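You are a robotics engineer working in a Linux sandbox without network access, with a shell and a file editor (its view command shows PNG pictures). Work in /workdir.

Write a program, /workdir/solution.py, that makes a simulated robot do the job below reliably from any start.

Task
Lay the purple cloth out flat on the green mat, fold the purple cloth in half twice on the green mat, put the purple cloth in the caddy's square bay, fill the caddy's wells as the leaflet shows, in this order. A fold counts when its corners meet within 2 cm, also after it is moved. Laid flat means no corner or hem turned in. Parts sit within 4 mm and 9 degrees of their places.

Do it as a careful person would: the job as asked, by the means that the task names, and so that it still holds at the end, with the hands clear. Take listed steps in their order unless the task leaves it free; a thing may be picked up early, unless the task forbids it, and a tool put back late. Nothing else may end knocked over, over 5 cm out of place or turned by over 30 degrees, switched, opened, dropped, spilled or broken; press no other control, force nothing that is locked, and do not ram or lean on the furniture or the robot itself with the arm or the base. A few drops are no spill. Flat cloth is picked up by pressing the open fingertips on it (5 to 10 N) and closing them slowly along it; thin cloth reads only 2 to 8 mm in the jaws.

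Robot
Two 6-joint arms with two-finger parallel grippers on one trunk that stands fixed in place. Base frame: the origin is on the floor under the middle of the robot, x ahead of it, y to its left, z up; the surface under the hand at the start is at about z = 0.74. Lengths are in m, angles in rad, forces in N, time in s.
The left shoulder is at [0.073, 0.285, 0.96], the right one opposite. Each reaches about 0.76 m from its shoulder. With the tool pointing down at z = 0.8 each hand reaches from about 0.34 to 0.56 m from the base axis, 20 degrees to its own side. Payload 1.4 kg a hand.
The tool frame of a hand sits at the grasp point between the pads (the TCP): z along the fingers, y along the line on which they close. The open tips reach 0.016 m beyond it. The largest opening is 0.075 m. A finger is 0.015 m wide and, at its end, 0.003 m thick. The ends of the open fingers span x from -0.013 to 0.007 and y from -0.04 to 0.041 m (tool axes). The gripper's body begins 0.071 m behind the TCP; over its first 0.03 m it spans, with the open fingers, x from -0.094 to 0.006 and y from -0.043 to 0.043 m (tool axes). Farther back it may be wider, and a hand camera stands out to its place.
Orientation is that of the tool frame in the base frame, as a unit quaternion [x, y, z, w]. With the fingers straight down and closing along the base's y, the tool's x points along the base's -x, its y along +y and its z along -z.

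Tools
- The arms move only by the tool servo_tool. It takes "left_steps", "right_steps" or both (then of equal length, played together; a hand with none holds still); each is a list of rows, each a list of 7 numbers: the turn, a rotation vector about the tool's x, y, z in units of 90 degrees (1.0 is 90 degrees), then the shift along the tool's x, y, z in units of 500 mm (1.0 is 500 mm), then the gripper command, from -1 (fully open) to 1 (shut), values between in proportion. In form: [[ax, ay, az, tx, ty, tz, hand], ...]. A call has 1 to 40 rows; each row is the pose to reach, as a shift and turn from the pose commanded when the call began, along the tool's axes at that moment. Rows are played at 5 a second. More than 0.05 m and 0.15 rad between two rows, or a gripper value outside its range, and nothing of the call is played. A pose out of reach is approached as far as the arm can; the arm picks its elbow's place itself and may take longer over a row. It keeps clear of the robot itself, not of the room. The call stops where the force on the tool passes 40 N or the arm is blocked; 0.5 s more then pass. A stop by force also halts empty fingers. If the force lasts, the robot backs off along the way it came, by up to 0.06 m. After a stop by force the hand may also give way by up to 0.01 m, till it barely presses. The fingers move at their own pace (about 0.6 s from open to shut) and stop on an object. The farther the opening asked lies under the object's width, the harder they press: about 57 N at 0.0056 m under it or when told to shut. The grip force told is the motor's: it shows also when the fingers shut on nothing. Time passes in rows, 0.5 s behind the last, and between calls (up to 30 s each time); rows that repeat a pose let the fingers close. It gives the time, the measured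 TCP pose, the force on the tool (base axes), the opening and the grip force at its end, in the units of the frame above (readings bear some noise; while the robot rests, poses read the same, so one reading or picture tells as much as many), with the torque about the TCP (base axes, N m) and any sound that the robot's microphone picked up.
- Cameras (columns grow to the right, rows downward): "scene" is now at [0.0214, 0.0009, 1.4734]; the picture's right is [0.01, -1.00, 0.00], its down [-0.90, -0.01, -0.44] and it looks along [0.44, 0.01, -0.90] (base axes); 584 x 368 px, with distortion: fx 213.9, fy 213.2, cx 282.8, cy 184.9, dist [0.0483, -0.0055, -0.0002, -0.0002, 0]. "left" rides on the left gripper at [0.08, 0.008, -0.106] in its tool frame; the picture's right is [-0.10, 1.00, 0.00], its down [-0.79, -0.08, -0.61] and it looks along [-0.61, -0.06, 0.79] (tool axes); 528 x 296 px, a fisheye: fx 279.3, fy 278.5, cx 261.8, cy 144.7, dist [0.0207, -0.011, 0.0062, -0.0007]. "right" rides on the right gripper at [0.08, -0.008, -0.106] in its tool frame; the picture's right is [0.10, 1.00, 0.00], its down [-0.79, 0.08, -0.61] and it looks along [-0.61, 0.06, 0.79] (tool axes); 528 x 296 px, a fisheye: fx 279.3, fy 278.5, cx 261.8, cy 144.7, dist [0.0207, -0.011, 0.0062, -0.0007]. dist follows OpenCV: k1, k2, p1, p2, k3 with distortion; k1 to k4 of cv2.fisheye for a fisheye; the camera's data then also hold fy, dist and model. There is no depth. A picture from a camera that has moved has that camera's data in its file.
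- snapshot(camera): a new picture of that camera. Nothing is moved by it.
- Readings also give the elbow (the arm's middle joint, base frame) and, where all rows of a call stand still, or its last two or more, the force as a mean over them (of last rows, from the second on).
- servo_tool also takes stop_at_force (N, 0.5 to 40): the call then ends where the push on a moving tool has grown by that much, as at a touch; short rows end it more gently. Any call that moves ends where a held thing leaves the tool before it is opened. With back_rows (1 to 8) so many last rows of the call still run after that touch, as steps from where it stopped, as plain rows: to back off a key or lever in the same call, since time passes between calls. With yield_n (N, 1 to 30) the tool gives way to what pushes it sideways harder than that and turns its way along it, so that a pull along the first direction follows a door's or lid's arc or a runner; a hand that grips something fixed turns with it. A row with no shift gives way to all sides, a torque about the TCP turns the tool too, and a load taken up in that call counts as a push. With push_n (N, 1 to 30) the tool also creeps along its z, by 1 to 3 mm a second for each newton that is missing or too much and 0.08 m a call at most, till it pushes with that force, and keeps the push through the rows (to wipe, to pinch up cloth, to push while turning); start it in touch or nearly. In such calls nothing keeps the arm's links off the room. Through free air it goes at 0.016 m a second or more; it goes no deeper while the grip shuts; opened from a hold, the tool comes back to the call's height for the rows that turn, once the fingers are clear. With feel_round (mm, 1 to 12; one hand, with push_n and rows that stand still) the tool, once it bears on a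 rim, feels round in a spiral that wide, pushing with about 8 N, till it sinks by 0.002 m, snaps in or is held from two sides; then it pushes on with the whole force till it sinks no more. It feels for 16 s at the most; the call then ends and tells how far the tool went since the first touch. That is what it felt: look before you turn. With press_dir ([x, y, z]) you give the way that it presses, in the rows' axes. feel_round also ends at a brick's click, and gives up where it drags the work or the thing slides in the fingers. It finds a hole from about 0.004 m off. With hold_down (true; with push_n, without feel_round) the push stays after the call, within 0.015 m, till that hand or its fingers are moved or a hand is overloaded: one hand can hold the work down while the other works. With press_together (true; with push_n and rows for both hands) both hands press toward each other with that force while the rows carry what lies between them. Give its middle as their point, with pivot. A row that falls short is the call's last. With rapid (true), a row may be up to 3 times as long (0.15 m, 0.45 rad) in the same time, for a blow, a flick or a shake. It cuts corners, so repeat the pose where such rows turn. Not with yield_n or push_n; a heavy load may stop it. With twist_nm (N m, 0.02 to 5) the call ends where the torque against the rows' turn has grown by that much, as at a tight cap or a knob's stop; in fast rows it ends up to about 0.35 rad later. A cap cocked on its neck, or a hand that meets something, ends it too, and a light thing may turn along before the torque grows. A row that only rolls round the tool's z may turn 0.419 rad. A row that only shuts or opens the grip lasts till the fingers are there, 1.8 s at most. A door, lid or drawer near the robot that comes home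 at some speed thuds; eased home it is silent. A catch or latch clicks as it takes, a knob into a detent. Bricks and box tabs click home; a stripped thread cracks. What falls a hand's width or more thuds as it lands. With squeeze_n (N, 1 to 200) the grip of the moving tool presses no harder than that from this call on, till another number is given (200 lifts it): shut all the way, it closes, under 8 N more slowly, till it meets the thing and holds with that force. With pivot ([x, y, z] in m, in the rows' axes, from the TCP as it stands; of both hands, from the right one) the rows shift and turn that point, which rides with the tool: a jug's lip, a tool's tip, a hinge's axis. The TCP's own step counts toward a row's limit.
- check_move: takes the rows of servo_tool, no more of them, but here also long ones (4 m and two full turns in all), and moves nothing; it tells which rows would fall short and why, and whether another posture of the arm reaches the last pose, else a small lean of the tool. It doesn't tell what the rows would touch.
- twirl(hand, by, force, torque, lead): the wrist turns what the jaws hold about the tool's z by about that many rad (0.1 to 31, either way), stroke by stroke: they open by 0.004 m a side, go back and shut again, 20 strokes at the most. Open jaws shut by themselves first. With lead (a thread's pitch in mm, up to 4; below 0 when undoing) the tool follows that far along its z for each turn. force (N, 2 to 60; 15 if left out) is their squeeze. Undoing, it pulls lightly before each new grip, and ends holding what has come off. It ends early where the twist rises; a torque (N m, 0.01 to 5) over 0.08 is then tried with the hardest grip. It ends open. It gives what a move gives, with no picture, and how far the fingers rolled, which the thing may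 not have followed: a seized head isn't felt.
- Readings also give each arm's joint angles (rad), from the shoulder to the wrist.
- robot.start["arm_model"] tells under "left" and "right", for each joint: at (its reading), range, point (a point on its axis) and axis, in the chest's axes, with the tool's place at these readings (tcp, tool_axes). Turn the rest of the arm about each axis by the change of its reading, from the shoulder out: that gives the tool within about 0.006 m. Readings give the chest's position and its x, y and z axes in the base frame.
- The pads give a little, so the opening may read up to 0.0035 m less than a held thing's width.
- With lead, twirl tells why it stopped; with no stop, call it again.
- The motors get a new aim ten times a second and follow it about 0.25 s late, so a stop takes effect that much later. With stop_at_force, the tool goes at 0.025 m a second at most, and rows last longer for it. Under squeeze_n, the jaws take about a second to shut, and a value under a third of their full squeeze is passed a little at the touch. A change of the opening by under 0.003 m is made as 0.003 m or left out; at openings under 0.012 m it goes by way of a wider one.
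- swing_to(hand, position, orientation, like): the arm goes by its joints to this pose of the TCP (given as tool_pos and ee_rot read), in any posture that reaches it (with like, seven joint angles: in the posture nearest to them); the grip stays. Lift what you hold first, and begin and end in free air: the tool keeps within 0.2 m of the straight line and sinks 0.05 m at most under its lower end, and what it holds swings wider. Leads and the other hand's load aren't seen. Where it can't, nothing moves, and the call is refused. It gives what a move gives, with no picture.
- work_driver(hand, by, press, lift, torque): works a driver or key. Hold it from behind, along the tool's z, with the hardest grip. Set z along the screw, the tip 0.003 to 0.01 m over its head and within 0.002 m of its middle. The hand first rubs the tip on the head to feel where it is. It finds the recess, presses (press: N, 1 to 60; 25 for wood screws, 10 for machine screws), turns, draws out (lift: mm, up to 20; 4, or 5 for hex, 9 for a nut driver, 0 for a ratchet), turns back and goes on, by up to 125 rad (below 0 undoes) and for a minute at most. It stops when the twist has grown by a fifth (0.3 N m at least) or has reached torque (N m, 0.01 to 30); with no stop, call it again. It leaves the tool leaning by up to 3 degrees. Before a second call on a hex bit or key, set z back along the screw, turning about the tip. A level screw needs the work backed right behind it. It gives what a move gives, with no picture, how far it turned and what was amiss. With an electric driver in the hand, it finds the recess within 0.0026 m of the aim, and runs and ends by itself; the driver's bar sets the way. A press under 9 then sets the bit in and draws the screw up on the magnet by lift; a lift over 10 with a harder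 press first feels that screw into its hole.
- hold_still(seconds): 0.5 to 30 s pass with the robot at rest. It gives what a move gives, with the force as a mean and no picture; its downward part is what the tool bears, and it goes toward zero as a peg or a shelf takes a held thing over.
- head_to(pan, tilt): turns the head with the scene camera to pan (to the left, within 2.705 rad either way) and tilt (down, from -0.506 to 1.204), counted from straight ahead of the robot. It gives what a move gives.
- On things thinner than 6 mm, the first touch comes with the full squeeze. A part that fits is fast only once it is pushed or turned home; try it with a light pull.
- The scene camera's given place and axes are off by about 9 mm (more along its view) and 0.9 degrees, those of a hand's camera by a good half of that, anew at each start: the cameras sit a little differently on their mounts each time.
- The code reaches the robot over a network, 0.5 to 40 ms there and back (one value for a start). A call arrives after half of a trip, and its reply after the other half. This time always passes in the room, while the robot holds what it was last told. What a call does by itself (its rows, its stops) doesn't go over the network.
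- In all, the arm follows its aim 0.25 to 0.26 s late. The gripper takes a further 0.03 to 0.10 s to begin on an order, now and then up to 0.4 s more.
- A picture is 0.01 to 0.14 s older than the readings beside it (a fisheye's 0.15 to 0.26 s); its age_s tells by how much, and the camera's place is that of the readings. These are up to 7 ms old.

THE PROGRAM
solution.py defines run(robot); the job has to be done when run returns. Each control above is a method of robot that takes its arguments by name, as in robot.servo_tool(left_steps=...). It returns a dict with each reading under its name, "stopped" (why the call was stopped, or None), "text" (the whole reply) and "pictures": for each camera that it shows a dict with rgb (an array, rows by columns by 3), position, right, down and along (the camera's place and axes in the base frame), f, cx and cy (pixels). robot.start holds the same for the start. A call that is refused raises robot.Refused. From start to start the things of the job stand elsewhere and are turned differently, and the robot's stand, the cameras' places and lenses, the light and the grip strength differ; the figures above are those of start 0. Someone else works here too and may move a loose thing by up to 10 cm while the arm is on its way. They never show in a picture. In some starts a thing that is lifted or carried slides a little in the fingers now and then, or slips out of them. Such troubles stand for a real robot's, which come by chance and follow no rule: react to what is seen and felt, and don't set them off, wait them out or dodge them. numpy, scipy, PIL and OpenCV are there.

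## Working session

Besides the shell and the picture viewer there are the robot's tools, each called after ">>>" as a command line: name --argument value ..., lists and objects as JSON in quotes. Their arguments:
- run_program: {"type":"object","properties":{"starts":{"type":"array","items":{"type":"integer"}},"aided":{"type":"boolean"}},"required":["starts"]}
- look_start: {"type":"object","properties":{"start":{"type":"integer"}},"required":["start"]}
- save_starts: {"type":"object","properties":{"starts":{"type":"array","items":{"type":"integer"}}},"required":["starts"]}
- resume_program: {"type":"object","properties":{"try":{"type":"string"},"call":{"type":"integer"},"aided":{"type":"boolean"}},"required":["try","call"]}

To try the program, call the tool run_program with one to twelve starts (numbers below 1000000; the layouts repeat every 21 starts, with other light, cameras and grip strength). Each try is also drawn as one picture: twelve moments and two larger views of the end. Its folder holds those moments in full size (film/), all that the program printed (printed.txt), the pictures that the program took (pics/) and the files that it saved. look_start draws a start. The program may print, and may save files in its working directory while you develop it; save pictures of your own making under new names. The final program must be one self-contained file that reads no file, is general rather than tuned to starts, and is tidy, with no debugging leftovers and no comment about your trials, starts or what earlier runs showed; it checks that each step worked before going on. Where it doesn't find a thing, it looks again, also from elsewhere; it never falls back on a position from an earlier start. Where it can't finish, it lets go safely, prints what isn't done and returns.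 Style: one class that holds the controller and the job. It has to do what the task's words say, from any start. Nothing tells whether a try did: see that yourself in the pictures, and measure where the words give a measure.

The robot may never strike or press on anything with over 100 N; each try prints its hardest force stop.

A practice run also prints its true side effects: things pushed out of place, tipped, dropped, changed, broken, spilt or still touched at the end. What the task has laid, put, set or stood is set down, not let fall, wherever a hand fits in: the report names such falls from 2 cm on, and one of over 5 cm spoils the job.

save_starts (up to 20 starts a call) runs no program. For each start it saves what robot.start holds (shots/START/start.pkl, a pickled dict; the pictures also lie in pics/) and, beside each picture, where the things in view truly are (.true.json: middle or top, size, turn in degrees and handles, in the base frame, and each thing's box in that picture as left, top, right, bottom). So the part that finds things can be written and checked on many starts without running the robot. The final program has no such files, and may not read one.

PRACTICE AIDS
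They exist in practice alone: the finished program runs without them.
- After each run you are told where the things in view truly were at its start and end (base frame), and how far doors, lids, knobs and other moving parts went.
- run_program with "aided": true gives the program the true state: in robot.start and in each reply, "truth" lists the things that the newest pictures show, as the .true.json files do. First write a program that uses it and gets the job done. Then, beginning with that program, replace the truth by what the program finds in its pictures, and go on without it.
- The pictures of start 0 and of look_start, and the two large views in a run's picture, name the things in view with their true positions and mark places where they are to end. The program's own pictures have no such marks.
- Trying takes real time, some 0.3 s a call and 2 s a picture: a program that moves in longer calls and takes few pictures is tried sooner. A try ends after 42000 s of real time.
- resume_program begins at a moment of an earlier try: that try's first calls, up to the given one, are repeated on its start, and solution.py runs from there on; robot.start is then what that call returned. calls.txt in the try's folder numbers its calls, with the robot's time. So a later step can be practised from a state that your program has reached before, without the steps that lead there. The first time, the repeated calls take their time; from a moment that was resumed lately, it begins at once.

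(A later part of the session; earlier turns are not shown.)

```bash
cd /workdir && cat src/p5_parts.py
```

```text
    # ---- Filling the wells -------------------------------------------------------------
    def slide_caddy(self, shift):
        """Slides the caddy this far away from the robot, with its near wall between the open fingers."""
        hand, way, opening, options = "right", np.sign(shift) * towards(self.caddy[2]), 0.018, []
        for aside, tilt, lean, flipped in product((0, 0.015, 0.03), np.arange(-0.3, 0.7, 0.1), (0, 0.2, -0.2), (0, 1)):
            wall = place([0.002 + 0.006 * tilt - CADDY_HALF[0], aside - 0.012, WALL_Z - 0.012], self.caddy)
            axes = jaw_axes(self.caddy[2], tilt, lean, flipped)
            options.append((20 * aside + abs(tilt) + abs(lean), [(wall + gone * way, axes) for gone in (0, abs(shift) + 0.007, abs(shift) + 0.025)]))
        start, end, _ = self.choose(hand, options, opening, room=(0.003, 0.006))[0]
        self.measure_caddy()
        self.hover({hand: start}, opening, rise=0.1)
        self.look(hand)
        self.touch_down({hand: start}, 0, 0.022)
        self.follow({hand: [end]}, 0.004)
        for _ in range(4):
            point, axes, _ = forward(hand, self.command[hand])
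            miss = end[0] - self.pose(hand)[0]
            if miss @ way < 0.004 or np.linalg.norm(self.reply[hand + "_force"]) > 25:
                break
            self.play({hand: [inverse(hand, (point + share * miss, axes))[0] for share in (0.25, 0.5, 0.75, 1)]})
        self.follow({hand: [(self.pose(hand)[0] - 0.005 * way, end[1])]})
        self.caddy = None
        self.survey_table()

    def draw_caddy_near(self, part):
        """Draws the caddy towards the robot, as far as there is room, if the part's well lies at the arm's limit."""
        excess = distance("right", self.well(part)) - (0.62 if part.profile is TIN else 0.65)
        rim = outline(np.c_[CADDY_HALF * [[-1, -1], [-1, 1]], [0.75, 0.75]], 0.004, closed=False)[0]
        shift = next((shift for shift in np.arange(0, 0.08, 0.002) for other, pose in self.poses.items() if other not in self.seated
                      and gap_to_part(place(rim - [shift, 0, 0], self.caddy), other, pose).min() < 0.014), 0.08)
        if excess > 0.025 and shift > 0.01:
            self.slide_caddy(-min(shift, excess))

    def plan_hold(self, part, foot, height, lean, play, dips=(0,)):
        """The roomiest pose in which the right hand holds a part that stands at `foot`, and tilts it by one of `dips`."""
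        opening, facing, options = 2 * (part.radius + play), bearing("right", foot), []
        moved = {part: (foot, np.eye(3))}
        for swivel, dip in product(np.arange(-1.8, 1.81, 0.15), dips):
            tip, axes = holding_pose(foot, height, facing + swivel, lean)
            if inverse("right", (tip - axes @ TIP, axes))[1] > -0.1:
                tilt = turn(dip * np.cross(UP, axes[:, 1]))
                poses = [(tip, axes)] + [(foot + tilt @ (tip - foot) + lift, tilt @ axes)
                                         for lift in (0.012 * UP, 0.035 * UP + 0.008 * towards(facing))]
                fingers, body = np.min([self.clearance(pose, opening, moved) for pose in poses[:2]], 0)
                cost = 0.15 * abs(swivel) + np.maximum([0.008 - fingers, 0.02 - body, 0.03 - gap_to_robot(poses[0])], 0) @ [60, 30, 30]
                options.append((cost, poses, cost, dip))
        poses, cost, dip = self.choose("right", options, opening, moved, (0.002, 0.004))
        return SimpleNamespace(cost=cost, tip=poses[0][0], axes=poses[0][1], side=np.sign(dip) * poses[0][1][:, 1])

    def plan_move(self, part):
        """How the right hand takes a loose part, and how it sets it into its well."""
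        heights = [(0, 0.034), (0.2, 0.6 * part.height), (0.6, part.height - 0.005)][:1 if part.profile is TIN else 3]
        grips = sorted((extra + abs(lean - 0.2), height, lean) for extra, height in heights for lean in np.arange(0, 1.01, 0.1))
        least, best = np.inf, None
        for cost, height, lean in grips:
            if cost < least:
                with suppress(Trouble):
                    seating = self.plan_hold(part, self.well(part) + 0.003 * UP, height, lean, 0.004, (DIP, -DIP))
                    taking = self.plan_hold(part, self.poses[part][0], height, lean, 0.01)
                    if cost + taking.cost + seating.cost < least:
                        least, best = cost + taking.cost + seating.cost, (taking, seating)
        if best is None:
            raise Trouble(f"the hand has no way to move the {part.name}")
        return best

    def spot_part(self, part, views, within, headings, limit):
        """Looks for a loose part round its last place, and refines its pose. Tells whether it was found."""
        pose = self.poses[part]
        for half, step in ((within, 0.004), (0.004, 0.001)):
            spot, steps = spot_under(part, pose), np.arange(-half, half + step / 2, step)
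            misfits, feet, postures = part_guesses(views, part, grid((*spot[:2], 0), steps, steps, spot[2]).reshape(-1, 3), headings)
            posture, best = np.unravel_index(misfits.argmin(), misfits.shape)
            pose = feet[posture][best], postures[posture]
            headings = heading(pose[1][:, 2]) + np.arange(-0.2, 0.21, 0.05) if posture else ()
        D("\n#" + part.name[:5], "q%.0f" % (100 * misfits.min()) + "L" * bool(posture))
        if misfits.min() < limit:
            self.poses[part] = pose if posture else fit_part(views[-1], part, pose, [0.002] * 2 + [1e-4] * 4, 0.003)
        return misfits.min() < limit

    def inspect_part(self, part):
        """Looks at a loose part as the hand will come to it and, unless it plainly stands there, from above."""
        hand, (eye, lens), spot, views = "right", self.mount["right"], spot_under(part, self.poses[part]), []
        self.rise(hand, z=0.875)
        if self.stands(part):
            with suppress(Trouble):
                axes = self.plan_move(part)[0].axes
                ray, offset = axes @ lens @ [0, -0.4, 1], axes @ (eye - TIP)
                tip = spot + ray * (0.865 + offset[2] - spot[2]) / ray[2] - offset
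                tip[0] += max(SHOULDER_PLATE[1][0] + 0.02 - tip[0] - offset[0], 0) * (tip[1] + offset[1] > SHOULDER_PLATE[0][1])
                self.swing({hand: self.reach(hand, tip, axes)}, {hand: FULL_OPENING})
                views.append(self.look(hand))
                if self.spot_part(part, views, 0.016, (), 0.4):
                    return
        self.swing({hand: self.viewpoint(hand, spot, 0.27, 0.8 * np.sign(self.mat[2] - bearing(hand, spot)), 0.875, 0.25)},
                   {hand: FULL_OPENING})
        if not self.spot_part(part, views + [self.look(hand)], 0.056, np.arange(0, 6.2, 0.3), 0.56):
            self.ruled_out.append((part, spot))
            raise Trouble(f"the {part.name} is not where it was seen")

    def stands(self, part):
        return self.poses[part][1][2, 2] > 0.5

    def grasp_part(self, part, tip, axes):
        """Comes down round a loose part and shuts the fingers, which draws it to their middle."""
        hand, (foot, posture), opening = "right", self.poses[part], 2 * (part.radius + 0.01)
        self.follow({hand: [(at_height(tip, foot[2] + 0.115), axes)]}, openings={hand: opening}, adapt=True)
        self.touch_down({hand: (tip, axes)}, 0, foot[2] + max(part.height * posture[2, 2], part.radius) + 0.012 - tip[2])
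        self.settle({hand: tip}, 0.0015, 2)
        self.grip({hand: 0.0}, squeeze_n=200)
        if not part.radius < self.width(hand) + 0.004 < 2 * part.radius + 0.01:
            self.grip({hand: opening})
            raise Trouble(f"the fingers missed the {part.name}")
        tip, axes = self.pose(hand)
        axis = unit(posture[:, 2] @ axes * [1, 0, 1])
        self.held = {part: ((foot - tip) @ axes * [1, 0, 1], about_y(np.arctan2(axis[0], axis[2])))}

    def plan_righting(self, part):
        """The poses in which the hand takes a fallen part and stands it up, or at least lays it down more handily."""
        (foot, posture), opening, height = self.poses[part], 2 * (part.radius + 0.01), max(0.58 * part.height, 0.03)
        spots = self.open_table(0.025)
        gaps = [gap_to_part(spots, other, pose) for other, pose in self.poses.items() if other is not part]
        gaps += [gap_to_box(local(spots, self.caddy)[:, :2], -CADDY_HALF, CADDY_HALF), *(local(spots, self.mat)[:, :2] + [0.26, 0.72]).T]
        strain = np.abs(np.linalg.norm((spots - arm_base("right"))[:, :2], axis=1) - 0.38)
        spots = spots[np.argsort(strain - 4 * np.minimum(np.min(gaps, 0), 0.09))[:12]]

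        def hold(foot, angle, lean):
            return compose((foot, lying_axes(angle)), holding_pose(np.zeros(3), height, np.pi * (lean < 0), lean))

        for slant, side in product((0.95, 1.05, 0.85, 1.15, 1.57, 1.35, 1.8, 2.0, 2.2), (1, -1)):
            options, lean = [], side * slant
            for (cost, spot), swivel in product(enumerate(spots), np.arange(-3, 3.1, 0.3)):
                angle, bed = bearing("right", spot) + swivel, spot + part.radius * UP
                if slant < 1.2:
                    pose = holding_pose(spot, height, angle, lean)
                else:
                    pose = hold(bed + part.height / 2 * towards(angle), angle + np.pi, lean)
                options.append((0.1 * cost + abs(swivel), [pose, (pose[0] + 0.08 * UP, pose[1])]))
            with suppress(Trouble):
                first = hold(foot, heading(posture[:, 2]), lean)
                self.choose("right", [(0, [first, (first[0] + 0.06 * UP, first[1])])], opening, {part: (foot, posture)}, (0, 0.004))
                return first, self.choose("right", options, opening, {part: (foot - UP, posture)}, (0.01, 0.008))[0][0]
        raise Trouble(f"the hand has no way to stand the {part.name} up")

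    def right_part(self, part):
        """Stands a fallen part up on a free spot of the table."""
        first, last = self.plan_righting(part)
        self.swing({"right": self.reach("right", at_height(first[0], 0.88), first[1])})
        self.grasp_part(part, *first)
        self.carry_part(part, [(at_height(first[0], 0.87), first[1])])
        self.swing({"right": self.reach("right", at_height(last[0], 0.9), last[1])})
        self.carry_part(part, [(last[0] + 0.025 * UP, last[1])])
        self.follow({"right": [(last[0] - 0.002 * UP, last[1])]}, 0.005)
        self.release_part(part)

    def held_foot(self, part):
        return compose(self.pose("right"), self.held[part])[0]

    def carrying_pose(self, part, foot, axes, tilt=np.zeros(3)):
        """The pose, with about these axes, that has the held part's foot at `foot` and its top tilted as given."""
        held = self.held[part]
        axes = turn(np.cross(axes @ held[1][:, 2], unit(UP + tilt))) @ axes
        return foot - axes @ held[0], axes

    def carrying_height(self, part, axes):
        """How high the held part's foot has to be for it and the hand to pass over all that is on the way to its well."""
        start, end = self.pose("right"), self.carrying_pose(part, at_height(self.well(part), self.held_foot(part)[2]), axes)
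        for lift in np.arange(0.045, 0.12, 0.01):
            gaps = []
            for share in np.linspace(0, 1, 20):
                pose = nudged(between(start, end, share), np.r_[lift * UP, 0, 0, 0])
                foot, posture = compose(pose, self.held[part])
                gaps += self.clearance(pose, self.width("right"), {part: (foot - UP, posture)})
                gaps += [gap_to_part(foot + part.radius * np.array([towards(angle) for angle in range(19)]), other, there).min()
                         for other, there in self.poses.items() if other is not part]
            if min(gaps) > 0.014:
                break
        return self.held_foot(part)[2] + lift

    def carry_part(self, part, route):
        done = self.follow({"right": route}, 0.015, adapt=True)
        if not done:
            self.reply = self.robot.hold_still(seconds=1.0)
        if self.width("right") < 0.008:
            self.held = {}
            self.ruled_out.append((part, self.pose("right")[0]))
            raise Trouble(f"the {part.name} slipped out of the fingers")
        return done

    def release_part(self, part):
        tip, axes = self.pose("right")
        self.poses[part] = compose((tip, axes), self.held.pop(part))
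        self.grip({"right": self.width("right") + 0.01})
        self.follow({"right": [(at_height(tip, self.poses[part][0][2] + part.height + 0.025), axes)]}, 0.015, adapt=True)

    def line_up(self, part, grasp):
        """Looks at the held part and its well together. Gives the well's place as the arm reckons it."""
        view = self.look("right", ("caddy",))
        tool = view.tool[0] + view.tool[1] @ TIP, view.tool[1]
        for other in self.seated:
            if np.linalg.norm(self.well(other) - view.pose[0]) < np.linalg.norm(self.well(part) - view.pose[0]):
                view.hidden = np.maximum(view.hidden, part_mask(view, other, self.poses[other]))
        foot, axes = fit_part(view, part, compose(tool, grasp), [0.002, 0.001, 0.0004, 0.005, 0.005, 1e-4], 0.003)
        view.part = foot, axes
        self.last_view = view
        self.held[part] = tool[1].T @ (foot - tool[0]), tool[1].T @ axes
        return self.held_foot(part) + self.well(part) - foot

    def dip_part(self, part, well, seating):
        """Dips the tilted part's low edge into the well, which centres it, and rights it on the way down."""
        def pose(offset, height, tilt, across=0.0):
            foot = well + offset * seating.side + across * np.cross(seating.side, UP) + height * UP
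            return self.carrying_pose(part, foot, seating.axes, tilt * seating.side)

        start = pose(-0.0015, 0.024 + DIP * part.radius, DIP)
        self.follow({"right": [start]}, 0.004)
        self.settle({"right": start[0]}, 0.001)
        for stage in ([(-0.0015, 0.018, DIP), (0.0015, 0.014, DIP)], [(0.001, 0.011, DIP / 2), (0, 0.007, 0)], [(0, 0, 0)]):
            for stations in (stage, [(0, *stage[-1][1:], across) for across in (0.004, -0.004, 0)]):
                self.follow({"right": [pose(*station) for station in stations]}, 0.003)
                self.note(part, well)
                if self.held_foot(part)[2] - well[2] < max(stage[-1][1] + 0.004, 0.01):
                    break
            else:
                return False
        return True

    def seat_part(self, part):
        """Sets a standing part into its well, or back where it stood if it will not go in."""
        taking, seating = self.plan_move(part)
        self.grasp_part(part, taking.tip, taking.axes)
        (tip, axes), well, grasp, high = self.pose("right"), self.well(part), self.held[part], self.carrying_height(part, seating.axes)
        lifted = tip + (high - self.held_foot(part)[2]) * UP, axes
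        route = [lifted, self.carrying_pose(part, at_height(well, high), seating.axes)]
        for across in (0, 0, 0.004, -0.004, 0.007, -0.007):
            if not self.carry_part(part, route + [self.carrying_pose(part, well + 0.037 * UP, seating.axes, DIP * seating.side)]):
                break
            route, well = [], self.line_up(part, grasp)
            if self.dip_part(part, well + across * np.cross(seating.side, UP), seating):
                self.release_part(part)
                return
        self.rise("right", z=lifted[0][2])
        self.carry_part(part, [lifted, (tip + 0.03 * UP, axes)])
        self.follow({"right": [(tip, axes)]}, 0.005)
        self.release_part(part)
        raise Trouble(f"the {part.name} did not go into its well")

    def check_well(self, part):
        """Makes sure that the part stands on the floor of its well."""
        view = self.look("right", ("caddy",))
        steps = np.arange(-0.002, 0.0021, 0.001)
        feet = np.concatenate([grid((*self.well(part)[:2], 0), steps, steps, WELL_Z + lift).reshape(-1, 3) for lift in (0, 0.02)])
        misfit = part_misfit(view, part, feet, sunk=BLOCK_Z - WELL_Z)
        view.quality = misfit[:25].min(), misfit[25:].min()
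        self.last_view = view
        self.poses[part] = feet[misfit.argmin()], np.eye(3)
        if misfit.min() > 0.55 or self.poses[part][0][2] > WELL_Z + 0.01:
            raise Trouble(f"the {part.name} does not stand in its well")
        self.seated.append(part)

    def fill_wells(self):
        """Seats the parts step by step as the leaflet shows; within a step, the one with the nearer well first."""
        failures, home = [], at_height(self.caddy, 0)
        while loose := [part for part in PARTS if part not in self.seated]:
            self.survey_table()
            part = min(loose, key=lambda part: (part.step, failures.count(part), distance("right", self.well(part))))
            try:
                self.draw_caddy_near(part)
                self.inspect_part(part)
                if self.stands(part):
                    self.seat_part(part)
                    self.check_well(part)
                else:
                    self.right_part(part)
                    failures.append(part)
            except Trouble as trouble:
                D(trouble)
                failures.append(part)
            if failures.count(part) > 8:
                raise Trouble(f"the {part.name} could not be put into its well")
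        for _ in range(3):
            shift = local(home, self.caddy)[0]
            if shift < 0.025:
                break
            self.slide_caddy(shift - 0.012)
```

```bash
cd /workdir && cat src/p4_cloth.py
```

```text
    # ---- Handling the cloth ------------------------------------------------------------
    def survey_cloth(self):
        """The cloth's outline as the head sees it with the hands out of the way."""
        self.park()
        for pan in (0.0, 0.5, -0.5):
            shape = cloth_shape(self.scene(pan), self.mat, np.arange(-0.36, 0.36, 0.002),
                                np.arange(-0.72, 0.4, 0.002), CLOTH_Z)
            if shape is not None and shape.area > 0.005:
                return shape
        raise Trouble("the purple cloth is not to be seen")

    def hover(self, goals, *openings, rise=0.06):
        """Brings the hands over their poses from above."""
        self.rise(*goals, z=0.86)
        self.swing({hand: self.reach(hand, at_height(tip, 0.9), axes) for hand, (tip, axes) in goals.items()},
                   dict(zip(goals, openings)))
        self.follow({hand: [(tip + rise * UP, axes)] for hand, (tip, axes) in goals.items()}, adapt=True)

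    def touch_down(self, goals, force, clear):
        """Lines the fingertips up `clear` over their poses, and sets them down with this force."""
        above = {hand: (tip + clear * UP, axes) for hand, (tip, axes) in goals.items()}
        self.follow({hand: [pose] for hand, pose in above.items()}, 0.012)
        self.settle({hand: pose[0] for hand, pose in above.items()}, 0.002)
        self.follow({hand: [pose] for hand, pose in goals.items()}, 0.01)
        if force:
            self.press(goals, force)

    def plan_bite(self, hand, edge, closing, depth, tilt, flipped, z=MAT_Z):
        """The pose with one fingertip beside the cloth's edge and the other this deep on it, leaning only sideways."""
        options = []
        for lean, swivel in product(np.arange(-0.8, 0.81, 0.05), (0, 0.15, -0.15, 0.3, -0.3)):
            axes = jaw_axes(closing + swivel, tilt, lean, flipped)
            inner = at_height(edge + depth * towards(closing), z + 0.005 * abs(axes[2, 0]) + tilt * (depth + OUTSIDE) / 2)
            options.append((abs(lean) + 1.5 * abs(swivel), [(inner - (depth + OUTSIDE) / 2 * towards(closing + swivel), axes)]))
        return self.choose(hand, options, depth + OUTSIDE)[0][0]

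    def bite(self, goals, closing, follow=1.0):
        """Pins the cloth with the inner fingertips and slowly brings the outer ones up to them. Gives the pinned spots."""
        self.touch_down(goals, 7.0, 0.018)
        shares, commands, pinned = np.r_[np.linspace(0, 1, 8), 1], {}, {}
        for hand in goals:
            tip, axes = self.pose(hand)
            slide = self.width(hand) / 2 * axes[:, 1] * np.sign(axes[:, 1] @ towards(closing))
            pinned[hand] = tip + slide
            point, axes, _ = forward(hand, self.command[hand])
            commands[hand] = [inverse(hand, (point + follow * (share * slide * [1, 1, 0] + LEAD * towards(closing)), axes))[0] for share in shares]
        if not self.play(commands, {hand: self.opening[hand] * (1 - shares) for hand in goals}, squeeze_n=200):
            self.grip({hand: 0.0 for hand in goals})
        return pinned

    def left_behind(self, hand, edge, closing, depth):
        """Whether a layer of the cloth still lies on the mat between `edge` and this depth."""
        view = self.look(hand)
        pixels = project(view, grid((*edge[:2], closing), np.linspace(depth / 2, depth, 8), np.linspace(-0.008, 0.008, 5), CLOTH_Z))
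        return (sample(view.purple, pixels) * (1 - sample(view.hidden, pixels, 1))).mean() > 0.4

    def holds_cloth(self, hand):
        return self.opening[hand] == 0 and self.width(hand) > 0.0008

    def carry(self, routes, step=0.02):
        done = self.follow(routes, step, adapt=True)
        if not all(self.holds_cloth(hand) for hand in routes):
            raise Trouble("the cloth slipped out of the fingers")
        if not done:
            raise Trouble("an arm was held up while it carried the cloth")

    def put_down_cloth(self):
        """Lays whatever the hands still hold of the cloth out on the mat and lets go."""
        holding = [hand for hand in SIDE if self.holds_cloth(hand)]
        empty = [hand for hand in SIDE if hand not in holding]
        if empty:
            self.grip({hand: max(0.03, self.opening[hand]) for hand in empty})
            self.park(*empty)
        if holding:
            routes = {}
            for hand in holding:
                tip, axes = self.pose(hand)
                y = 0.12 * SIDE[hand] * (len(holding) - 1)
                stops = [[0.1, y, tip[2]], [-0.12, y, 0.765]] if tip[2] > 0.82 else [local(at_height(tip, 0.76), self.sheet)]
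                routes[hand] = [(place(stop, self.sheet), axes) for stop in stops]
            self.follow(routes, 0.02, adapt=True)
            self.grip({hand: 0.03 for hand in holding}, 3)
            self.park(*holding)

    # ---- Laying the cloth flat ---------------------------------------------------------
    def touchdown(self, sheet):
        """The farthest place (x and y in `sheet`) from which the hands can start to draw the hanging cloth down."""
        spots = np.array(list(product(np.arange(0, 0.221, 0.005), (0, -0.03, -0.06, -0.09, 0.03, 0.06), [0])))
        fine = local(place(spots, sheet), self.mat)[:, 0] < np.where(spots[:, 1] < 0, 0.19, 0.235)
        for hand, side in SIDE.items():
            fine &= np.linalg.norm((place(spots + [0.018, 0.138 * side, 0], sheet) - arm_base(hand))[:, :2], axis=1) < 0.775
        return spots[np.argmax(fine + spots[:, 0] - 0.3 * np.abs(spots[:, 1])), :2]

    def choose_sheet(self):
        """The place on the mat at which both arms reach the open cloth best."""
        def strain(frame):
            near = {hand: place([-0.15, 0.15 * side, 0], frame) for hand, side in SIDE.items()}
            run_up, aside = self.touchdown(frame)
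            excess = [0.21 - run_up, 3 * (0.17 - run_up), 0.2 * abs(aside), distance("right", near["right"]) - 0.48,
                      distance("left", near["right"]) - 0.45]
            excess += [weight * (least - point[0]) for point in near.values() for weight, least in ((0.4, 0.3), (4, 0.2))]
            return np.sum(np.maximum(excess, 0) ** 2) + 0.05 * np.sum((frame - self.mat) ** 2)

        frames = []
        for yaw in np.arange(-0.3, 0.31, 0.1):
            steps = np.linspace(-1, 1, 7) * (0.2 - CLOTH_SIDE / 2 * (np.cos(yaw) + abs(np.sin(yaw))))
            frames += [np.r_[place([x, y, 0], self.mat)[:2], self.mat[2] + yaw] for x, y in product(steps, steps[:5])]
        return min(frames, key=strain)

    def lies_flat(self, shape):
        corners = cloth_box(shape, self.mat[2])[2]
        sides = np.linalg.norm(corners - np.roll(corners, 1, 0), axis=1)
        diagonals = np.linalg.norm(corners[:2] - corners[2:], axis=1) / np.sqrt(2)
        return (sides.min() > 0.92 * CLOTH_SIDE and diagonals.min() > 0.94 * CLOTH_SIDE
                and shape.area > 0.91 * CLOTH_SIDE ** 2 and np.abs(local(corners, self.mat)[:, :2]).max() < MAT_HALF)

    def choose_hem(self, shape):
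        """The corners, for the right and the left hand, that most likely end one free hem."""
        options = []
        for pair in combinations(shape.corners, 2):
            right, left = sorted(pair, key=lambda corner: corner.point @ towards(self.mat[2] + 2.0))
            length = np.linalg.norm(right.point - left.point)
            if abs(length / CLOTH_SIDE - 0.96) < 0.1 and max(distance("right", right.point), distance("left", left.point)) < 0.72:
                shadow = hem_shadow(shape.view, right.point, left.point)
                height = RAISED_Z if shadow > 0.28 else CLOTH_Z
                options.append((shadow - 2 * (right.share + left.share),
                                {"right": corner_at(right, height), "left": corner_at(left, height)}))
        return max(options, key=lambda option: option[0])[1] if options else None

    def inspect_corner(self, hand, corner):
        """The corner as the hand sees it from over the cloth, where it stands out against the table."""
        sight = towards(heading(corner.point - corner.eye)) + 0.7 * corner.outward
        roll = np.clip(wrap(heading(sight) - bearing(hand, corner.point)), -1.4, 1.4)
        self.rise(hand)
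        self.swing({hand: self.viewpoint(hand, corner.point, 0.24, roll)}, {hand: FULL_OPENING})
        return corner_near(self.look(hand), corner.point, corner.outward).point

    def plan_scoop(self, hand, point, inward, flipped):
        """The fingertips' way for slipping one finger under a raised corner."""
        options = []
        for swivel, tilt, lean, flip in product((0, -0.25, -0.5, 0.25), (0.7, 0.55, 0.85, 1.0), np.arange(-0.6, 0.61, 0.15), (0, 1)):
            way, end = towards(inward + swivel), point + 0.025 * towards(inward)
            axes = jaw_axes(inward + swivel, tilt, lean, flip)
            middle = 0.015 * axes[:, 1] * np.sign(axes[:, 1] @ way)
            poses = [(end - back * way + lift * UP + middle, axes) for back, lift in
                     ((0.036, 0.012), (0.036, -0.013), (0.016, -0.013), (0.016, 0.006), (0.002, 0.006))]
            room = self.clearance(poses[1], 0.03)[1]
            options.append((np.hypot(swivel, tilt - 0.7) + 2.5 * abs(lean) + 60 * max(0.015 - room, 0) + (flip != flipped), poses, flip))
        return self.choose(hand, options, 0.03, room=(-1, 0.002))

    def plan_nip(self, hand, tip, closing, flipped):
        """The most upright pose in which the hand can come down on `tip`."""
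        options = []
        for swivel, lean, aside, flip in product((0, 0.2, -0.2, 0.4, -0.4), np.arange(0, 1.1, 0.05), (0, 0.5, -0.5, 1, -1), (0, 1)):
            axes = turn(lean * towards(bearing(hand, tip) + aside - np.pi / 2)) @ jaw_axes(closing + swivel, 0, 0, flip)
            options.append((abs(swivel) + lean + abs(axes[2, 1]) + 0.3 * (flip != flipped), [(tip, axes), (tip + 0.05 * UP, axes)], flip))
        return self.choose(hand, options, 0.04)

    def scoop_corner(self, hand, poses):
        """Slips one finger under a corner that lies on other layers, and shuts the other on it."""
        self.hover({hand: poses[0]}, 0.03, rise=0.03)
        self.look(hand)
        self.follow({hand: poses[:1]}, 0.012)
        self.settle({hand: poses[0][0]}, 0.002)
        self.follow({hand: poses[1:]}, 0.006)
        self.grip({hand: 0.0}, 4, squeeze_n=200)

    def nip_corner(self, hand, pose, raised):
        """Takes a corner from above, with the fingers centred on the cloth's tip if that stands up."""
        tip, axes = pose
        self.hover({hand: pose}, 0.042)
        view, offsets = self.look(hand), np.outer(np.arange(-0.03, 0.031, 0.001), unit(axes[:, 1] * [1, 1, 0]))
        across = sample(view.purple, project(view, tip + 0.01 * UP + offsets))
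        if across.sum() < 6:
            raise Trouble("a corner of the cloth is not where it was expected")
        tip = tip + raised * across @ offsets / across.sum()
        self.touch_down({hand: (tip, axes)}, 0 if raised else 7.0, 0.028)
        self.grip({hand: 0.0}, 4, squeeze_n=200)

    def take_corner(self, hand, corner, facing, gently):
        """Takes hold of a hem's corner. Gives the fingertips' offset from it, their spot on the hem and the hand's flip."""
        inward, closing, drawn_in = {"left": (-1.2, 0.2, 0.024), "right": (0.7, 0.5, -0.01)}[hand]
        point = self.inspect_corner(hand, corner)
        raised, offset = point[2] > CLOTH_Z + 0.005, None
        flipped = better_flipped(hand, (point, facing + closing), (place([-0.13, 0.14 * SIDE[hand], 0], self.sheet), self.sheet[2]))
        if raised and hand == "right":
            with suppress(Trouble):
                poses, flipped = self.plan_scoop(hand, point, facing + closing, flipped)
                self.scoop_corner(hand, poses)
                offset = self.pose(hand)[0] - point
        if offset is None:
            raised = raised and (gently or hand == "right")
            offset = (0.012 if raised else 0.017) * towards(facing + inward)
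            tip = at_height(point + offset, RAISED_Z - 0.016 if raised else MAT_Z)
            poses, flipped = self.plan_nip(hand, tip, facing + closing, flipped)
            self.nip_corner(hand, poses[0], raised)
        if not self.holds_cloth(hand):
            raise Trouble(f"the {hand} hand missed its corner of the cloth")
        return offset, hem_spot(hand, offset + drawn_in * towards(facing), facing), flipped

    def carry_hem(self, hold, frame, stations, slack=-0.001):
        """Carries the hem's middle through stations: x and z in `frame`, the hands' tilt, and y if it is not 0."""
        routes = {hand: [(place([x, sum(y) - slack * SIDE[hand], z] + spot, frame), jaw_axes(frame[2], tilt, 0, flipped))
                         for x, z, tilt, *y in stations] for hand, (spot, flipped) in hold.items()}
        self.carry(routes)
        return {hand: route[-1][0] for hand, route in routes.items()}

    def make_room(self, pivot):
        """Leans the left hand, and swings its corner about the hem's other end, till the right arm can pass."""
        tip, axes = self.pose("left")
        line = towards(bearing("right", pivot))
        share = np.clip((0.21 - (tip - pivot) @ np.cross(UP, line)) / 0.08, 0, 1)
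        if share > 0.2:
            goal = at_height(pivot + about_z(-0.16 * share) @ (tip - pivot) * 0.98, tip[2] + 0.03)
            self.carry({"left": [(tip + 0.025 * UP, axes), (goal, turn(-0.4 * share * line) @ axes)]})

    def spread(self, hem, gently=True):
        """Lifts the cloth by one hem till it hangs open, and draws it down onto the mat."""
        sheet, hold, corners = self.sheet, {}, {}
        facing = heading(hem["left"].point - hem["right"].point) - np.pi / 2
        for hand in SIDE:
            offset, *hold[hand] = self.take_corner(hand, hem[hand], facing, gently)
            if hand == "left":
                self.make_room(hem["right"].point)
            corners[hand] = self.pose(hand)[0] - offset
        start = hem_frame(corners)
        start[2] = sheet[2] + wrap(start[2] - sheet[2])
        for gone, turned, z, tilt in ((0.15, 0.15, 0.86, 0.1), (0.5, 0.55, 0.97, 0.4), (1, 1, 1.07, 0.4)):
            self.carry_hem(hold, start + (sheet - start) * [gone, gone, turned], [(0, z, tilt)], 0.005)
        run_up, aside = self.touchdown(sheet)
        self.carry_hem(hold, sheet, [(run_up, 1.045, 0.8, aside)])
        self.reply = self.robot.hold_still(seconds=1.0)
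        tips = self.carry_hem(hold, sheet, [(run_up - share * (run_up + 0.146), z, 0.8 - 0.4 * share, aside * max(1 - share / 0.8, 0))
                                            for share, z in ((0.3, 0.995), (0.57, 0.94), (0.79, 0.87), (0.92, 0.81), (1, 0.753))])
        self.settle({hand: tip + 0.008 * SIDE[hand] * towards(sheet[2] + np.pi / 2) for hand, tip in tips.items()}, 0.003, 1)
        self.grip({hand: 0.03 for hand in SIDE}, 3)

    # ---- Folding and stowing -----------------------------------------------------------
    def draw_away(self, shape):
        """Draws the flat cloth by its far hem till the left hand has room at its near corner."""
        sheet, _, seen = cloth_box(shape, self.mat[2])
        edge, closing = seen[2] + 0.22 * (seen[3] - seen[2]), sheet[2] + np.pi
        goal = {"left": self.plan_bite("left", edge, closing, 0.023, 0.0, better_flipped("left", (edge, closing)))}
        self.hover(goal, 0.023 + OUTSIDE)
        self.bite(goal, closing, 0)
        tip, axes = self.pose("left")
        shift = (NEAREST_CORNER + 0.02 - seen[1][0]) * towards(sheet[2] / 2)
        self.carry({"left": [(tip + 0.015 * UP, axes), (tip + 0.012 * UP + shift, axes)]}, 0.012)
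        self.grip({"left": 0.025}, 2)

    def fold_first(self, shape):
        """Lifts the near hem, lays the hanging cloth down from its other hem and brings the hems together."""
        sheet, _, seen = cloth_box(shape, self.mat[2])
        corners = {"right": seen[0], "left": seen[1]}
        outward = {hand: towards(sheet[2] + side * 0.75 * np.pi) for hand, side in SIDE.items()}
        flips = {hand: better_flipped(hand, (corners[hand], sheet[2])) for hand in SIDE}

        def bites():
            return {hand: self.plan_bite(hand, place([0, -0.012 * side, 0], (*corners[hand][:2], sheet[2])),
                                         sheet[2], CORNER_BITE[hand], 0.0, flips[hand]) for hand, side in SIDE.items()}

        self.hover(bites(), *(CORNER_BITE[hand] + OUTSIDE for hand in SIDE))
        corners = {hand: corner_near(self.look(hand), corners[hand], outward[hand]).point for hand in SIDE}
        pinned = self.bite(bites(), sheet[2], 0)
        hold = {hand: (hem_spot(hand, pinned[hand] - corners[hand], sheet[2]) - [0.004, 0, 0], flips[hand]) for hand in SIDE}
        near = next(x for x in np.arange(-0.19, 0.2, 0.01) if place([[x, -0.15, 0], [x, 0.15, 0]], self.sheet)[:, 0].min() > 0.19)
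        frame = np.r_[place([near, 0, 0], self.sheet)[:2], self.sheet[2]]
        self.carry_hem(hold, hem_frame(corners), [(0, 0.8, 0.3)], 0.003)
        self.carry_hem(hold, frame, [(0.11, 1.055, 0.3), (0, 1.05, 0.3)])
        self.reply = self.robot.hold_still(seconds=1.0)
        self.carry_hem(hold, frame, [(0.115, 0.995, 0.2), (0.225, 0.94, 0.2), (0.235, 0.895, 0.2), (0.17, 0.86, 0.3)])
        hem = hem_frame({hand: corner_near(self.look(hand), place([0.08, 0.15 * side, CLOTH_Z], frame), outward[hand], 0.07).point
                         for hand, side in SIDE.items()})
        # The second fold will push the inner layer out at the right, so it is laid a little to the left.
        hem[:2] = place([-0.002, 0.006, 0], hem)[:2]
        self.settle(self.carry_hem(hold, hem, [(0.068, 0.818, 0.4), (0.025, 0.778, 0.4), (0, 0.758, 0.4)]), 0.002, 2)
        self.grip({hand: 0.025 for hand in SIDE}, 2)

    def fold_second(self, shape):
        """Takes both layers at the strip's right end and lays them over onto its left end."""
        hand, (strip, _, seen) = "left", cloth_box(shape, self.mat[2])
        closing = strip[2] + np.pi / 2
        flipped = better_flipped(hand, ((seen[0] + seen[3]) / 2, closing), ((seen[1] + seen[2]) / 2, closing))
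        ends = []
        for corner, side in ((seen[1], 1), (seen[0], -1)):
            self.hover({hand: (corner - 0.005 * towards(strip[2]), jaw_axes(closing, 0, 0, flipped))}, 0.034 + OUTSIDE, rise=0.08)
            ends.append(corner_near(self.look(hand), at_height(corner, 0.747), towards(strip[2] + side * 0.75 * np.pi)).point)
        way = unit(ends[0] - ends[1])
        closing, edge = heading(way), ends[1] + 0.07 * np.cross(way, UP)
        start = self.bite({hand: self.plan_bite(hand, edge, closing, 0.034, 0.1, flipped)}, closing)[hand]
        span = (ends[0] - ends[1] - 2 * ((start - edge) @ way) * way) - 0.005 * way
        route = [(start + share * span + height * UP, jaw_axes(closing, tilt, 0, flipped)) for share, height, tilt in
                 ((0, 0.008, 0.1), (0.08, 0.065, 0), (0.31, 0.118, 0), (0.53, 0.134, 0),
                  (0.77, 0.103, -0.2), (0.94, 0.057, -0.2), (1, 0.022, -0.2))]
        self.lift_layers(hand, route[:3], edge, closing, 0.024)
        self.carry({hand: route[3:]})
        self.settle({hand: route[-1][0]}, 0.002, 2)
        self.grip({hand: 0.03}, 3)

    def view_corner(self, hand, point, outward):
        """A picture of a corner from outside, where the hems of its layers show."""
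        roll = np.clip(wrap(heading(-outward) - bearing(hand, point)), -1.6, 1.6)
        self.rise(hand, z=0.855)
        self.swing({hand: self.viewpoint(hand, point - 0.015 * outward, 0.22, roll, 0.845, 0.6)}, {hand: FULL_OPENING})
        return self.look(hand)

    def tug(self, hand, edge, closing, shift):
        """Pinches up the layer on top just inside its edge, and shifts it."""
        goal = {hand: self.plan_bite(hand, edge + (0.007 + OUTSIDE) * towards(closing), closing, 0.017, 0.0,
                                     better_flipped(hand, (edge, closing)), edge[2] - 0.006)}
        self.hover(goal, 0.017 + OUTSIDE)
        self.bite(goal, closing, 0)
        tip, axes = self.pose(hand)
        beyond, lift = tip + shift + 0.004 * unit(shift), (0.024 + 2 * max(shift @ towards(closing), 0)) * UP
        self.follow({hand: [(tip + lift, axes), (beyond + lift, axes), (tip + shift + 0.01 * UP, axes)]}, 0.012, adapt=True)
        self.settle({hand: tip + shift + 0.01 * UP}, 0.002, 2)
        self.grip({hand: 0.028}, 3)

    def lift_layers(self, hand, route, edge, closing, depth):
        """Lifts the pinched layers along `route`, and lays them back if one of them stays on the mat."""
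        self.carry({hand: route[1:]})
        if self.left_behind(hand, edge, closing, depth):
            self.carry({hand: route[-2::-1]})
            self.grip({hand: 0.03}, 3)
            raise Trouble("the fingers missed a layer of the cloth")

    def stow(self, shape):
        """Draws the folded cloth by its closed edge into the bay, or first to where the right hand reaches it."""
        stack, size, _ = cloth_box(shape, self.mat[2])
        edge, closing = place([-0.005, -size[1] / 2, STACK_Z], stack), stack[2] + np.pi / 2
        hand = "right" if distance("right", edge) < 0.63 else "left"
        bay = np.r_[place(at_height(BAY_MIDDLE, 0), self.caddy)[:2], self.caddy[2]]
        stations = ([(-0.06, 0.27, 0.775, 0), (-0.07, 0.215, 0.762, 0)] if hand == "left" else
                    [(0.005, 0.25, 0.775, 0.5), (0, 0.16, HIGH, 0.5), (0, 0.04, HIGH, 0.6), (0, -0.025, 0.786, 0.6), (0, -0.05, 0.77, 0.5)])
        flipped = better_flipped(hand, (edge, closing), (place(stations[-1][:3], bay), bay[2] + np.pi / 2))
        self.rise(hand)
        self.swing({hand: self.viewpoint(hand, edge, 0.28)}, {hand: FULL_OPENING})
        stack, size, seen = cloth_box(cloth_near(self.look(hand), at_height(stack, STACK_Z), 0.15), stack[2])
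        edge, closing = (seen[0] + seen[3]) / 2, heading(seen[3] - seen[0]) + np.pi / 2
        goal = {hand: self.plan_bite(hand, edge, closing, 0.034, 0.2, flipped)}
        self.hover(goal, 0.034 + OUTSIDE)
        self.bite(goal, closing)
        tip, axes = self.pose(hand)
        route = [(tip + 0.025 * UP, axes)]
        route += [(place([x, min(y, local(tip, bay)[1]), z], bay), jaw_axes(bay[2] + np.pi / 2, tilt, 0, flipped))
                  for x, y, z, tilt in stations]
        self.carry({hand: route}, 0.015)
        self.settle({hand: route[-1][0]}, 0.003, 1)
        self.grip({hand: 0.028}, 3)
```

```bash
cd /workdir && cat dev/devtools.py dev/cl.py dev/pa.py dev/e40.py dev/e25.py dev/ed.py dbg.sh; ls; ls runs | tail -12
```

```text
# ======== development harness ========
import pickle, os, sys, time, traceback
np.set_printoptions(precision=4,suppress=True,linewidth=170)
_dbg=open('dbg.txt','w') if not globals().get('OFFLINE') else sys.stdout
def D(*a): print(*a,file=_dbg,flush=True)
class Spy:
    def __init__(s,robot): s.r=robot; s.start=robot.start; s.Refused=robot.Refused; s.n=0; s.pics=[]; s.lag=[]; s.truth={}; s.take(robot.start); s.job=None
    def take(s,r):
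        for t in r.get('truth') or []: s.truth[t['name']]=t
    def __getattr__(s,k):
        def f(**a):
            r=getattr(s.r,k)(**a); s.n+=1; s.take(r)
            if k=='servo_tool': s.lag+=[np.r_[SIDE[h],len(a[h+'_steps']),s.job.command[h],np.delete(r[h+'_joint angles'],2),r[h+'_force'],r[h+'_tool_pos']] for h in SIDE if h+'_steps' in a and h not in s.job.adrift and not r['stopped']]
            if k=='snapshot': s.pics.append(dict(n=s.n,cam=a['camera'],pic=r['pictures'][a['camera']],reply={k:v for k,v in s.job.reply.items() if k!='pictures'},truth=r.get('truth')))
            elif r.get('stopped') or any('out of reach' in x for x in r): D('!%d'%s.n,(r.get('stopped') or '').split(';')[0][15:].replace(' (right hand):','r').replace(' (left hand):','l').replace('the ','')[:22],*[x[0]+':'+r[x].split(': ')[-1].replace('the arm would ','')[:17] for x in r if 'out of reach' in x])
            return r
        return f
def state(j): return {k:({PARTS.index(p):f for p,f in v.items()} if k=='poses' else [PARTS.index(p) for p in v] if k=='seated' else v) for k,v in j.__dict__.items() if k not in('robot','reply','held','ruled_out','last_view')}
def mark(j,tag):
    pickle.dump(state(j),open(f'state_{tag}.pkl','wb')); D('MARK',tag,j.robot.n,'t',round(j.reply['t']))
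def restore(j,path):
    j.adrift=set(); j.__dict__.update(pickle.load(open(path,'rb')))
    j.poses={PARTS[i]:f for i,f in j.poses.items()}; j.poses.update({PARTS[i]:(f,np.eye(3)) for i,f in j.__dict__.pop('feet',{}).items()}); j.seated=[PARTS[i] for i in j.seated]
    if j.gaze is None: j.gaze=j.pan=heading(place([0,-.2,0],j.mat))
    if 'aim' in j.__dict__: j.command={h:inverse(h,p)[0] for h,p in j.__dict__.pop('aim').items()}
def keep(j,view,tag=''):
    [e for e in j.robot.pics if e['pic']['rgb'] is view.rgb][0].update(pose=view.pose,tag=tag,hidden=view.hidden>0,tool=getattr(view,'tool',None),mat=j.mat,caddy=j.caddy); return view
def true_mat(j):
    T=j.robot.truth; m=np.array(T['green mat']['top']); d=np.array(T["caddy's square bay"]['top'])-m
    if not hasattr(j,'tm'): j.tm=np.r_[m[:2],heading(d)-np.arctan2(-.479,.030)]
    return j.tm
def mine(j,P): return place(local(P,true_mat(j)),j.mat)
def cloth(j,tag=''):
    keep(j,j.scene(),tag); c=j.robot.truth.get('purple cloth')
    if c: D(tag,'corners',np.round(local(c['own_corners'],true_mat(j))*1e3).astype(int).tolist(),'open',c['lies_open'],'top',c['top_z']); return mine(j,c['own_corners'])
def run(robot):
    spy=Spy(robot); j=Packer(spy); spy.job=j
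    try: experiment(j)
    except Exception as e: D('EXC',repr(e),[f'{f.name}:{f.lineno}' for f in traceback.extract_tb(e.__traceback__) if f.name not in('g','run')])
    np.save('lag.npy',spy.lag); pickle.dump(spy.pics,open('log.pkl','wb')); mark(j,'end'); robot.head_to(pan=2.5,tilt=-.4)
    with suppress(Exception): j.park(); j.swing({h:(arm_base(h)+[0,.4*SIDE[h],.25],tool_axes(1.6*SIDE[h],1.3)) for h in SIDE})
    [robot.snapshot(camera=c) for c in('scene','left','right')]
import glob
def M(j,x,y,z=.742): return place([x,y,z],j.mat)
def mm(j,P): return np.round(local(P,j.mat)*1e3).astype(int).tolist()
def rep(j,h,tag=''):
    R=j.pose(h)[1]
    D(tag,h,'tip',mm(j,j.pose(h)[0]),'w %.1f'%(1e3*j.width(h)),'F',j.reply[h+'_force'],'y_z %.2f x_z %.2f'%(R[2,1],R[2,0]),'n',j.robot.n)
def variant(): return eval(open('/workdir/dev/variant.txt').read())
def back(j,run,tag):
    restore(j,f'/workdir/runs/{run}/state_{tag}.pkl')
    for e in pickle.load(open(f'/workdir/runs/{run}/log.pkl','rb')): j.robot.truth.update({t['name']:t for t in e['truth'] or [] if 'cloth' not in t['name'] and t['name'] not in j.robot.truth})
def tc(j,tag):
    c=j.robot.truth['purple cloth']; P=np.round(local(c['own_corners'],true_mat(j))*1e3).astype(int)
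    D(tag,P.tolist(),'open',c['lies_open'],'top',c['top_z']); return P
def hook(name,before=None,after=None):
    f=getattr(Packer,name)
    def g(j,*a,**k):
        if before: before(j,*a,**k)
        r=f(j,*a,**k)
        if after: after(j,r,*a,**k)
        return r
    setattr(Packer,name,g)
def who(): return [f.name for f in traceback.extract_stack() if f.name not in('g','<lambda>','who','look','scene','<dictcomp>','<listcomp>')][-1]
hook('look',after=lambda j,v,h,*a,**k: keep(j,v,who()+' '+h[0]+str(j.robot.n)))
hook('scene',after=lambda j,v,*a,**k: keep(j,v,'scene'+str(j.robot.n)))
def nextv():
    V=variant(); n=int(open('/workdir/dev/count.txt').read()); open('/workdir/dev/count.txt','w').write(str(n+1)); D(V[n%len(V)]); return V[n%len(V)]
def gaps(j,tag):
    c=j.robot.truth['purple cloth']; P=np.round(local(c['own_corners'],true_mat(j))*1e3).astype(int)[:,:2]
    if tag=='f1': D(tag,'A-D',*(P[0]-P[3]),'B-C',*(P[1]-P[2]),'top',c['top_z'])
    else: D(tag,'C',*P[2],'A',*(P[0]-P[2]),'B',*(P[1]-P[2]),'D',*(P[3]-P[2]),'MAX',round(cdist(P,P).max()),'top',c['top_z'])
def TP(j,p): 
    t=j.robot.truth[p.name]; return at_height(mine(j,t['centre']),t['foot_top_z'][0]),t['tilt']
def TC(j):
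    c=j.robot.truth["caddy's square bay"]
    if not hasattr(j,'c0'): j.c0=c['yaw']
    f=np.r_[mine(j,c['top'])[:2],j.mat[2]+np.radians(c['yaw']-j.c0)]; return np.r_[place([0,-.061,0],f)[:2],f[2]]
def TW(j,p): return place(at_height(WELLS[p.well],WELL_Z),TC(j))
def ii(v): return '(%s)'%' '.join('%.0f'%(1e3*x) for x in v)
def note(j,p,well):
    d=j.held_foot(p)-well; D('%.0f'%(1e3*d[2])+('F%.0f'%j.reply['right_force'][2] if j.reply['right_force'][2]>8 else ''))
Packer.note=note
hook('measure_caddy',before=lambda j: D('cad',ii(j.caddy-TC(j))),after=lambda j,r: D(ii(j.caddy-TC(j))))
hook('carrying_height',after=lambda j,r,*a: D('H%.0f'%(1e3*(r-.74))))
hook('grasp_part',after=lambda j,r,p,t,a: D('l%.1f h%.0f'%(np.arccos(-a[2,2]),1e3*(j.pose('right')[0][2]-.74))))
def _lu(j,r,p,g):
    v=j.last_view; keep(j,v,'XL'+p.name[:5]); j.robot.pics[-1].update(part=v.part,k=PARTS.index(p),held=j.held[p],filled=[q.well for q in j.seated]); P,tilt=TP(j,p)
    D('n%d'%v.support+ii((j.well(p)-v.part[0]-p.height/2*v.part[1][:,2]-(TW(j,p)-P))[:2]))
hook('line_up',after=_lu)
_last={}
def _sv(j,v):
    keep(j,v,'XS')
    for q in PARTS:
        if q not in j.seated:
            P,t=TP(j,q); P[2]=.74; f=j.poses[q]
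            if np.linalg.norm(P-_last.get(q,P))>.004: D('MOVED',q.name[:5],ii((P-_last[q])[:2]),t)
            _last[q]=P
            if np.linalg.norm(P-spot_under(q,f))>.013 or (t>45)!=(f[1][2,2]<.5): D('WRONG',q.name[:5],ii((spot_under(q,f)-P)[:2]),'L' if f[1][2,2]<.5 else 'U')
    c=TC(j)
    if np.abs(c-_last.get('c',c)).max()>.01: D('CADDY',ii(local(at_height(c,0),_last['c'])[:2]),'%.0fdeg'%np.degrees(c[2]-_last['c'][2]))
    _last['c']=c
hook('survey_table',after=_sv)
hook('slide_caddy',before=lambda j,s: D('\n#slide',ii([s])))
_cw=Packer.check_well
def cw(j,p):
    try: _cw(j,p)
    finally: keep(j,j.last_view,'XA'+p.name[:5]); j.robot.pics[-1].update(k=PARTS.index(p)); P,t=TP(j,p); D('c%.0f/%.0f'%tuple(100*np.array(j.last_view.quality)),'OK' if t<5 and P[2]<.749 else 'BAD %s %d'%(ii(P-TW(j,p)),t))
Packer.check_well=cw
def experiment(j):
    j.park(); j.find_mat(); true_mat(j); TC(j); j.calibrate('right'); j.survey_table(); mark(j,'cal')
    if distance('right',j.well(PARTS[5]))<.65:
        drops=set(PARTS[2:])
        def sp(j,p,s):
            if p in drops:
                drops.remove(p); tip,axes=j.pose('right'); f=j.held_foot(p); j.follow({'right':[(tip+.03*UP,axes),j.carrying_pose(p,f+.025*UP,axes,.5*unit(j.well(p)-f+np.random.normal(0,.1,3)*[1,1,0]))]},.015,adapt=True); j.grip({'right':j.width('right')+.02}); j.held={}; j.ruled_out.append((p,tip)); raise Trouble('DROP')
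        hook('carrying_height',before=sp)
    j.fill_wells(); j.park(); j.scene()
hook('grip',before=lambda j,o,*a,**k: [D('w%.1f'%(1e3*j.width(h))) for h in o if o[h]>0 and who() not in('spread','draw_away')])
def experiment(j):
    j.park(); j.find_mat()
    for h in SIDE: j.calibrate(h); j.park(h)
    j.survey_table(); j.sheet=j.choose_sheet()
    s=j.survey_cloth(); j.spread(j.choose_hem(s))
    s=j.survey_cloth(); keep(j,s.view,'Xlaid'); D('flat',int(j.lies_flat(s)),j.robot.truth['purple cloth']['lies_open']); mark(j,'laid')
    if cloth_box(s,j.mat[2])[2][1][0]<NEAREST_CORNER: j.draw_away(s); s=j.survey_cloth()
    T=lambda: mine(j,j.robot.truth['purple cloth']['own_corners']); flat=[1,1,0]
    j.fold_first(s); s=j.survey_cloth(); gaps(j,'f1'); mark(j,'fold1'); y=cloth_box(s,j.mat[2])[0][2]; X,Y=towards(y),towards(y+np.pi/2)
    for a,b,sd in((1,2,1),(0,3,-1)):
        for k in range(2):
            keep(j,j.view_corner('left',T()[b],unit(sd*Y-X)),'XC%d'%a); d=(T()[b]-T()[a])*flat+(.007-.004*sd)*Y
            if k or np.linalg.norm(d)<.008: break
            j.tug('left',at_height(T()[a]-.016*sd*Y,.752),y,d)
        if k: gaps(j,'f1')
    s=j.survey_cloth(); keep(j,s.view,'Xf1'); mark(j,'tidy1')
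    j.fold_second(s); s=j.survey_cloth(); keep(j,s.view,'Xf2'); gaps(j,'f2'); mark(j,'fold2')
    def tidy(h,bias,z):
        keep(j,j.view_corner(h,T()[1],unit(Y-X)),'XC3')
        for i in(0,3):
            P=T(); d=((P[1]+P[2])/2-P[i])*flat+bias*Y
            if np.linalg.norm(d)>.011:
                j.tug(h,at_height(P[i]+.018*X,z),heading(-Y),d); keep(j,j.view_corner(h,T()[1],unit(Y-X)),'XC3'); gaps(j,'ABCD'[i])
    tidy('left',.004,.763); s=j.survey_cloth(); keep(j,s.view,'Xt2'); mark(j,'tidy2')
    while local(s.middle,j.mat)[1]>-.38:
        j.stow(s); s=j.survey_cloth(); keep(j,s.view,'Xst'); gaps(j,'stow')
    mark(j,'stow'); y=cloth_box(s,j.mat[2])[0][2]; X,Y=towards(y),towards(y+np.pi/2); tidy('right',0,.767); s=j.survey_cloth(); keep(j,s.view,'Xend')
import glob
def sub(*pairs):
    for a,b in zip(pairs[::2],pairs[1::2]):
        hit=[f for f in glob.glob('/workdir/src/*.py') if a in open(f).read()]
        if not hit: print('MISSING:',a[:70])
        for f in hit: s=open(f).read(); open(f,'w').write(s.replace(a,b))
def cut(a,z,b):
    hit=[f for f in glob.glob('/workdir/src/*.py') if a in open(f).read()]
    assert len(hit)==1,(a,hit); s=open(hit[0]).read(); i=s.index(a); k=s.index(z,i+1) if z else len(s)
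    open(hit[0],'w').write(s[:i]+b+s[k:])
#!/bin/bash
cd /workdir; for d in $(ls -td runs/*_start*/ | head -${1:-1} | tac); do echo "== $d"; cat $d/dbg.txt | tr -d , | tr "\n" ";" | sed "s/MARK /@/g"; echo; done
__pycache__
dbg.sh
dev
mk.sh
pics
runs
shots
solution.py
src
start0
view
071_start1
071_start19
071_start8
071_start9
072_start0
072_start12
072_start18
072_start3
073_start10
073_start19
073_start8
073_start9
```

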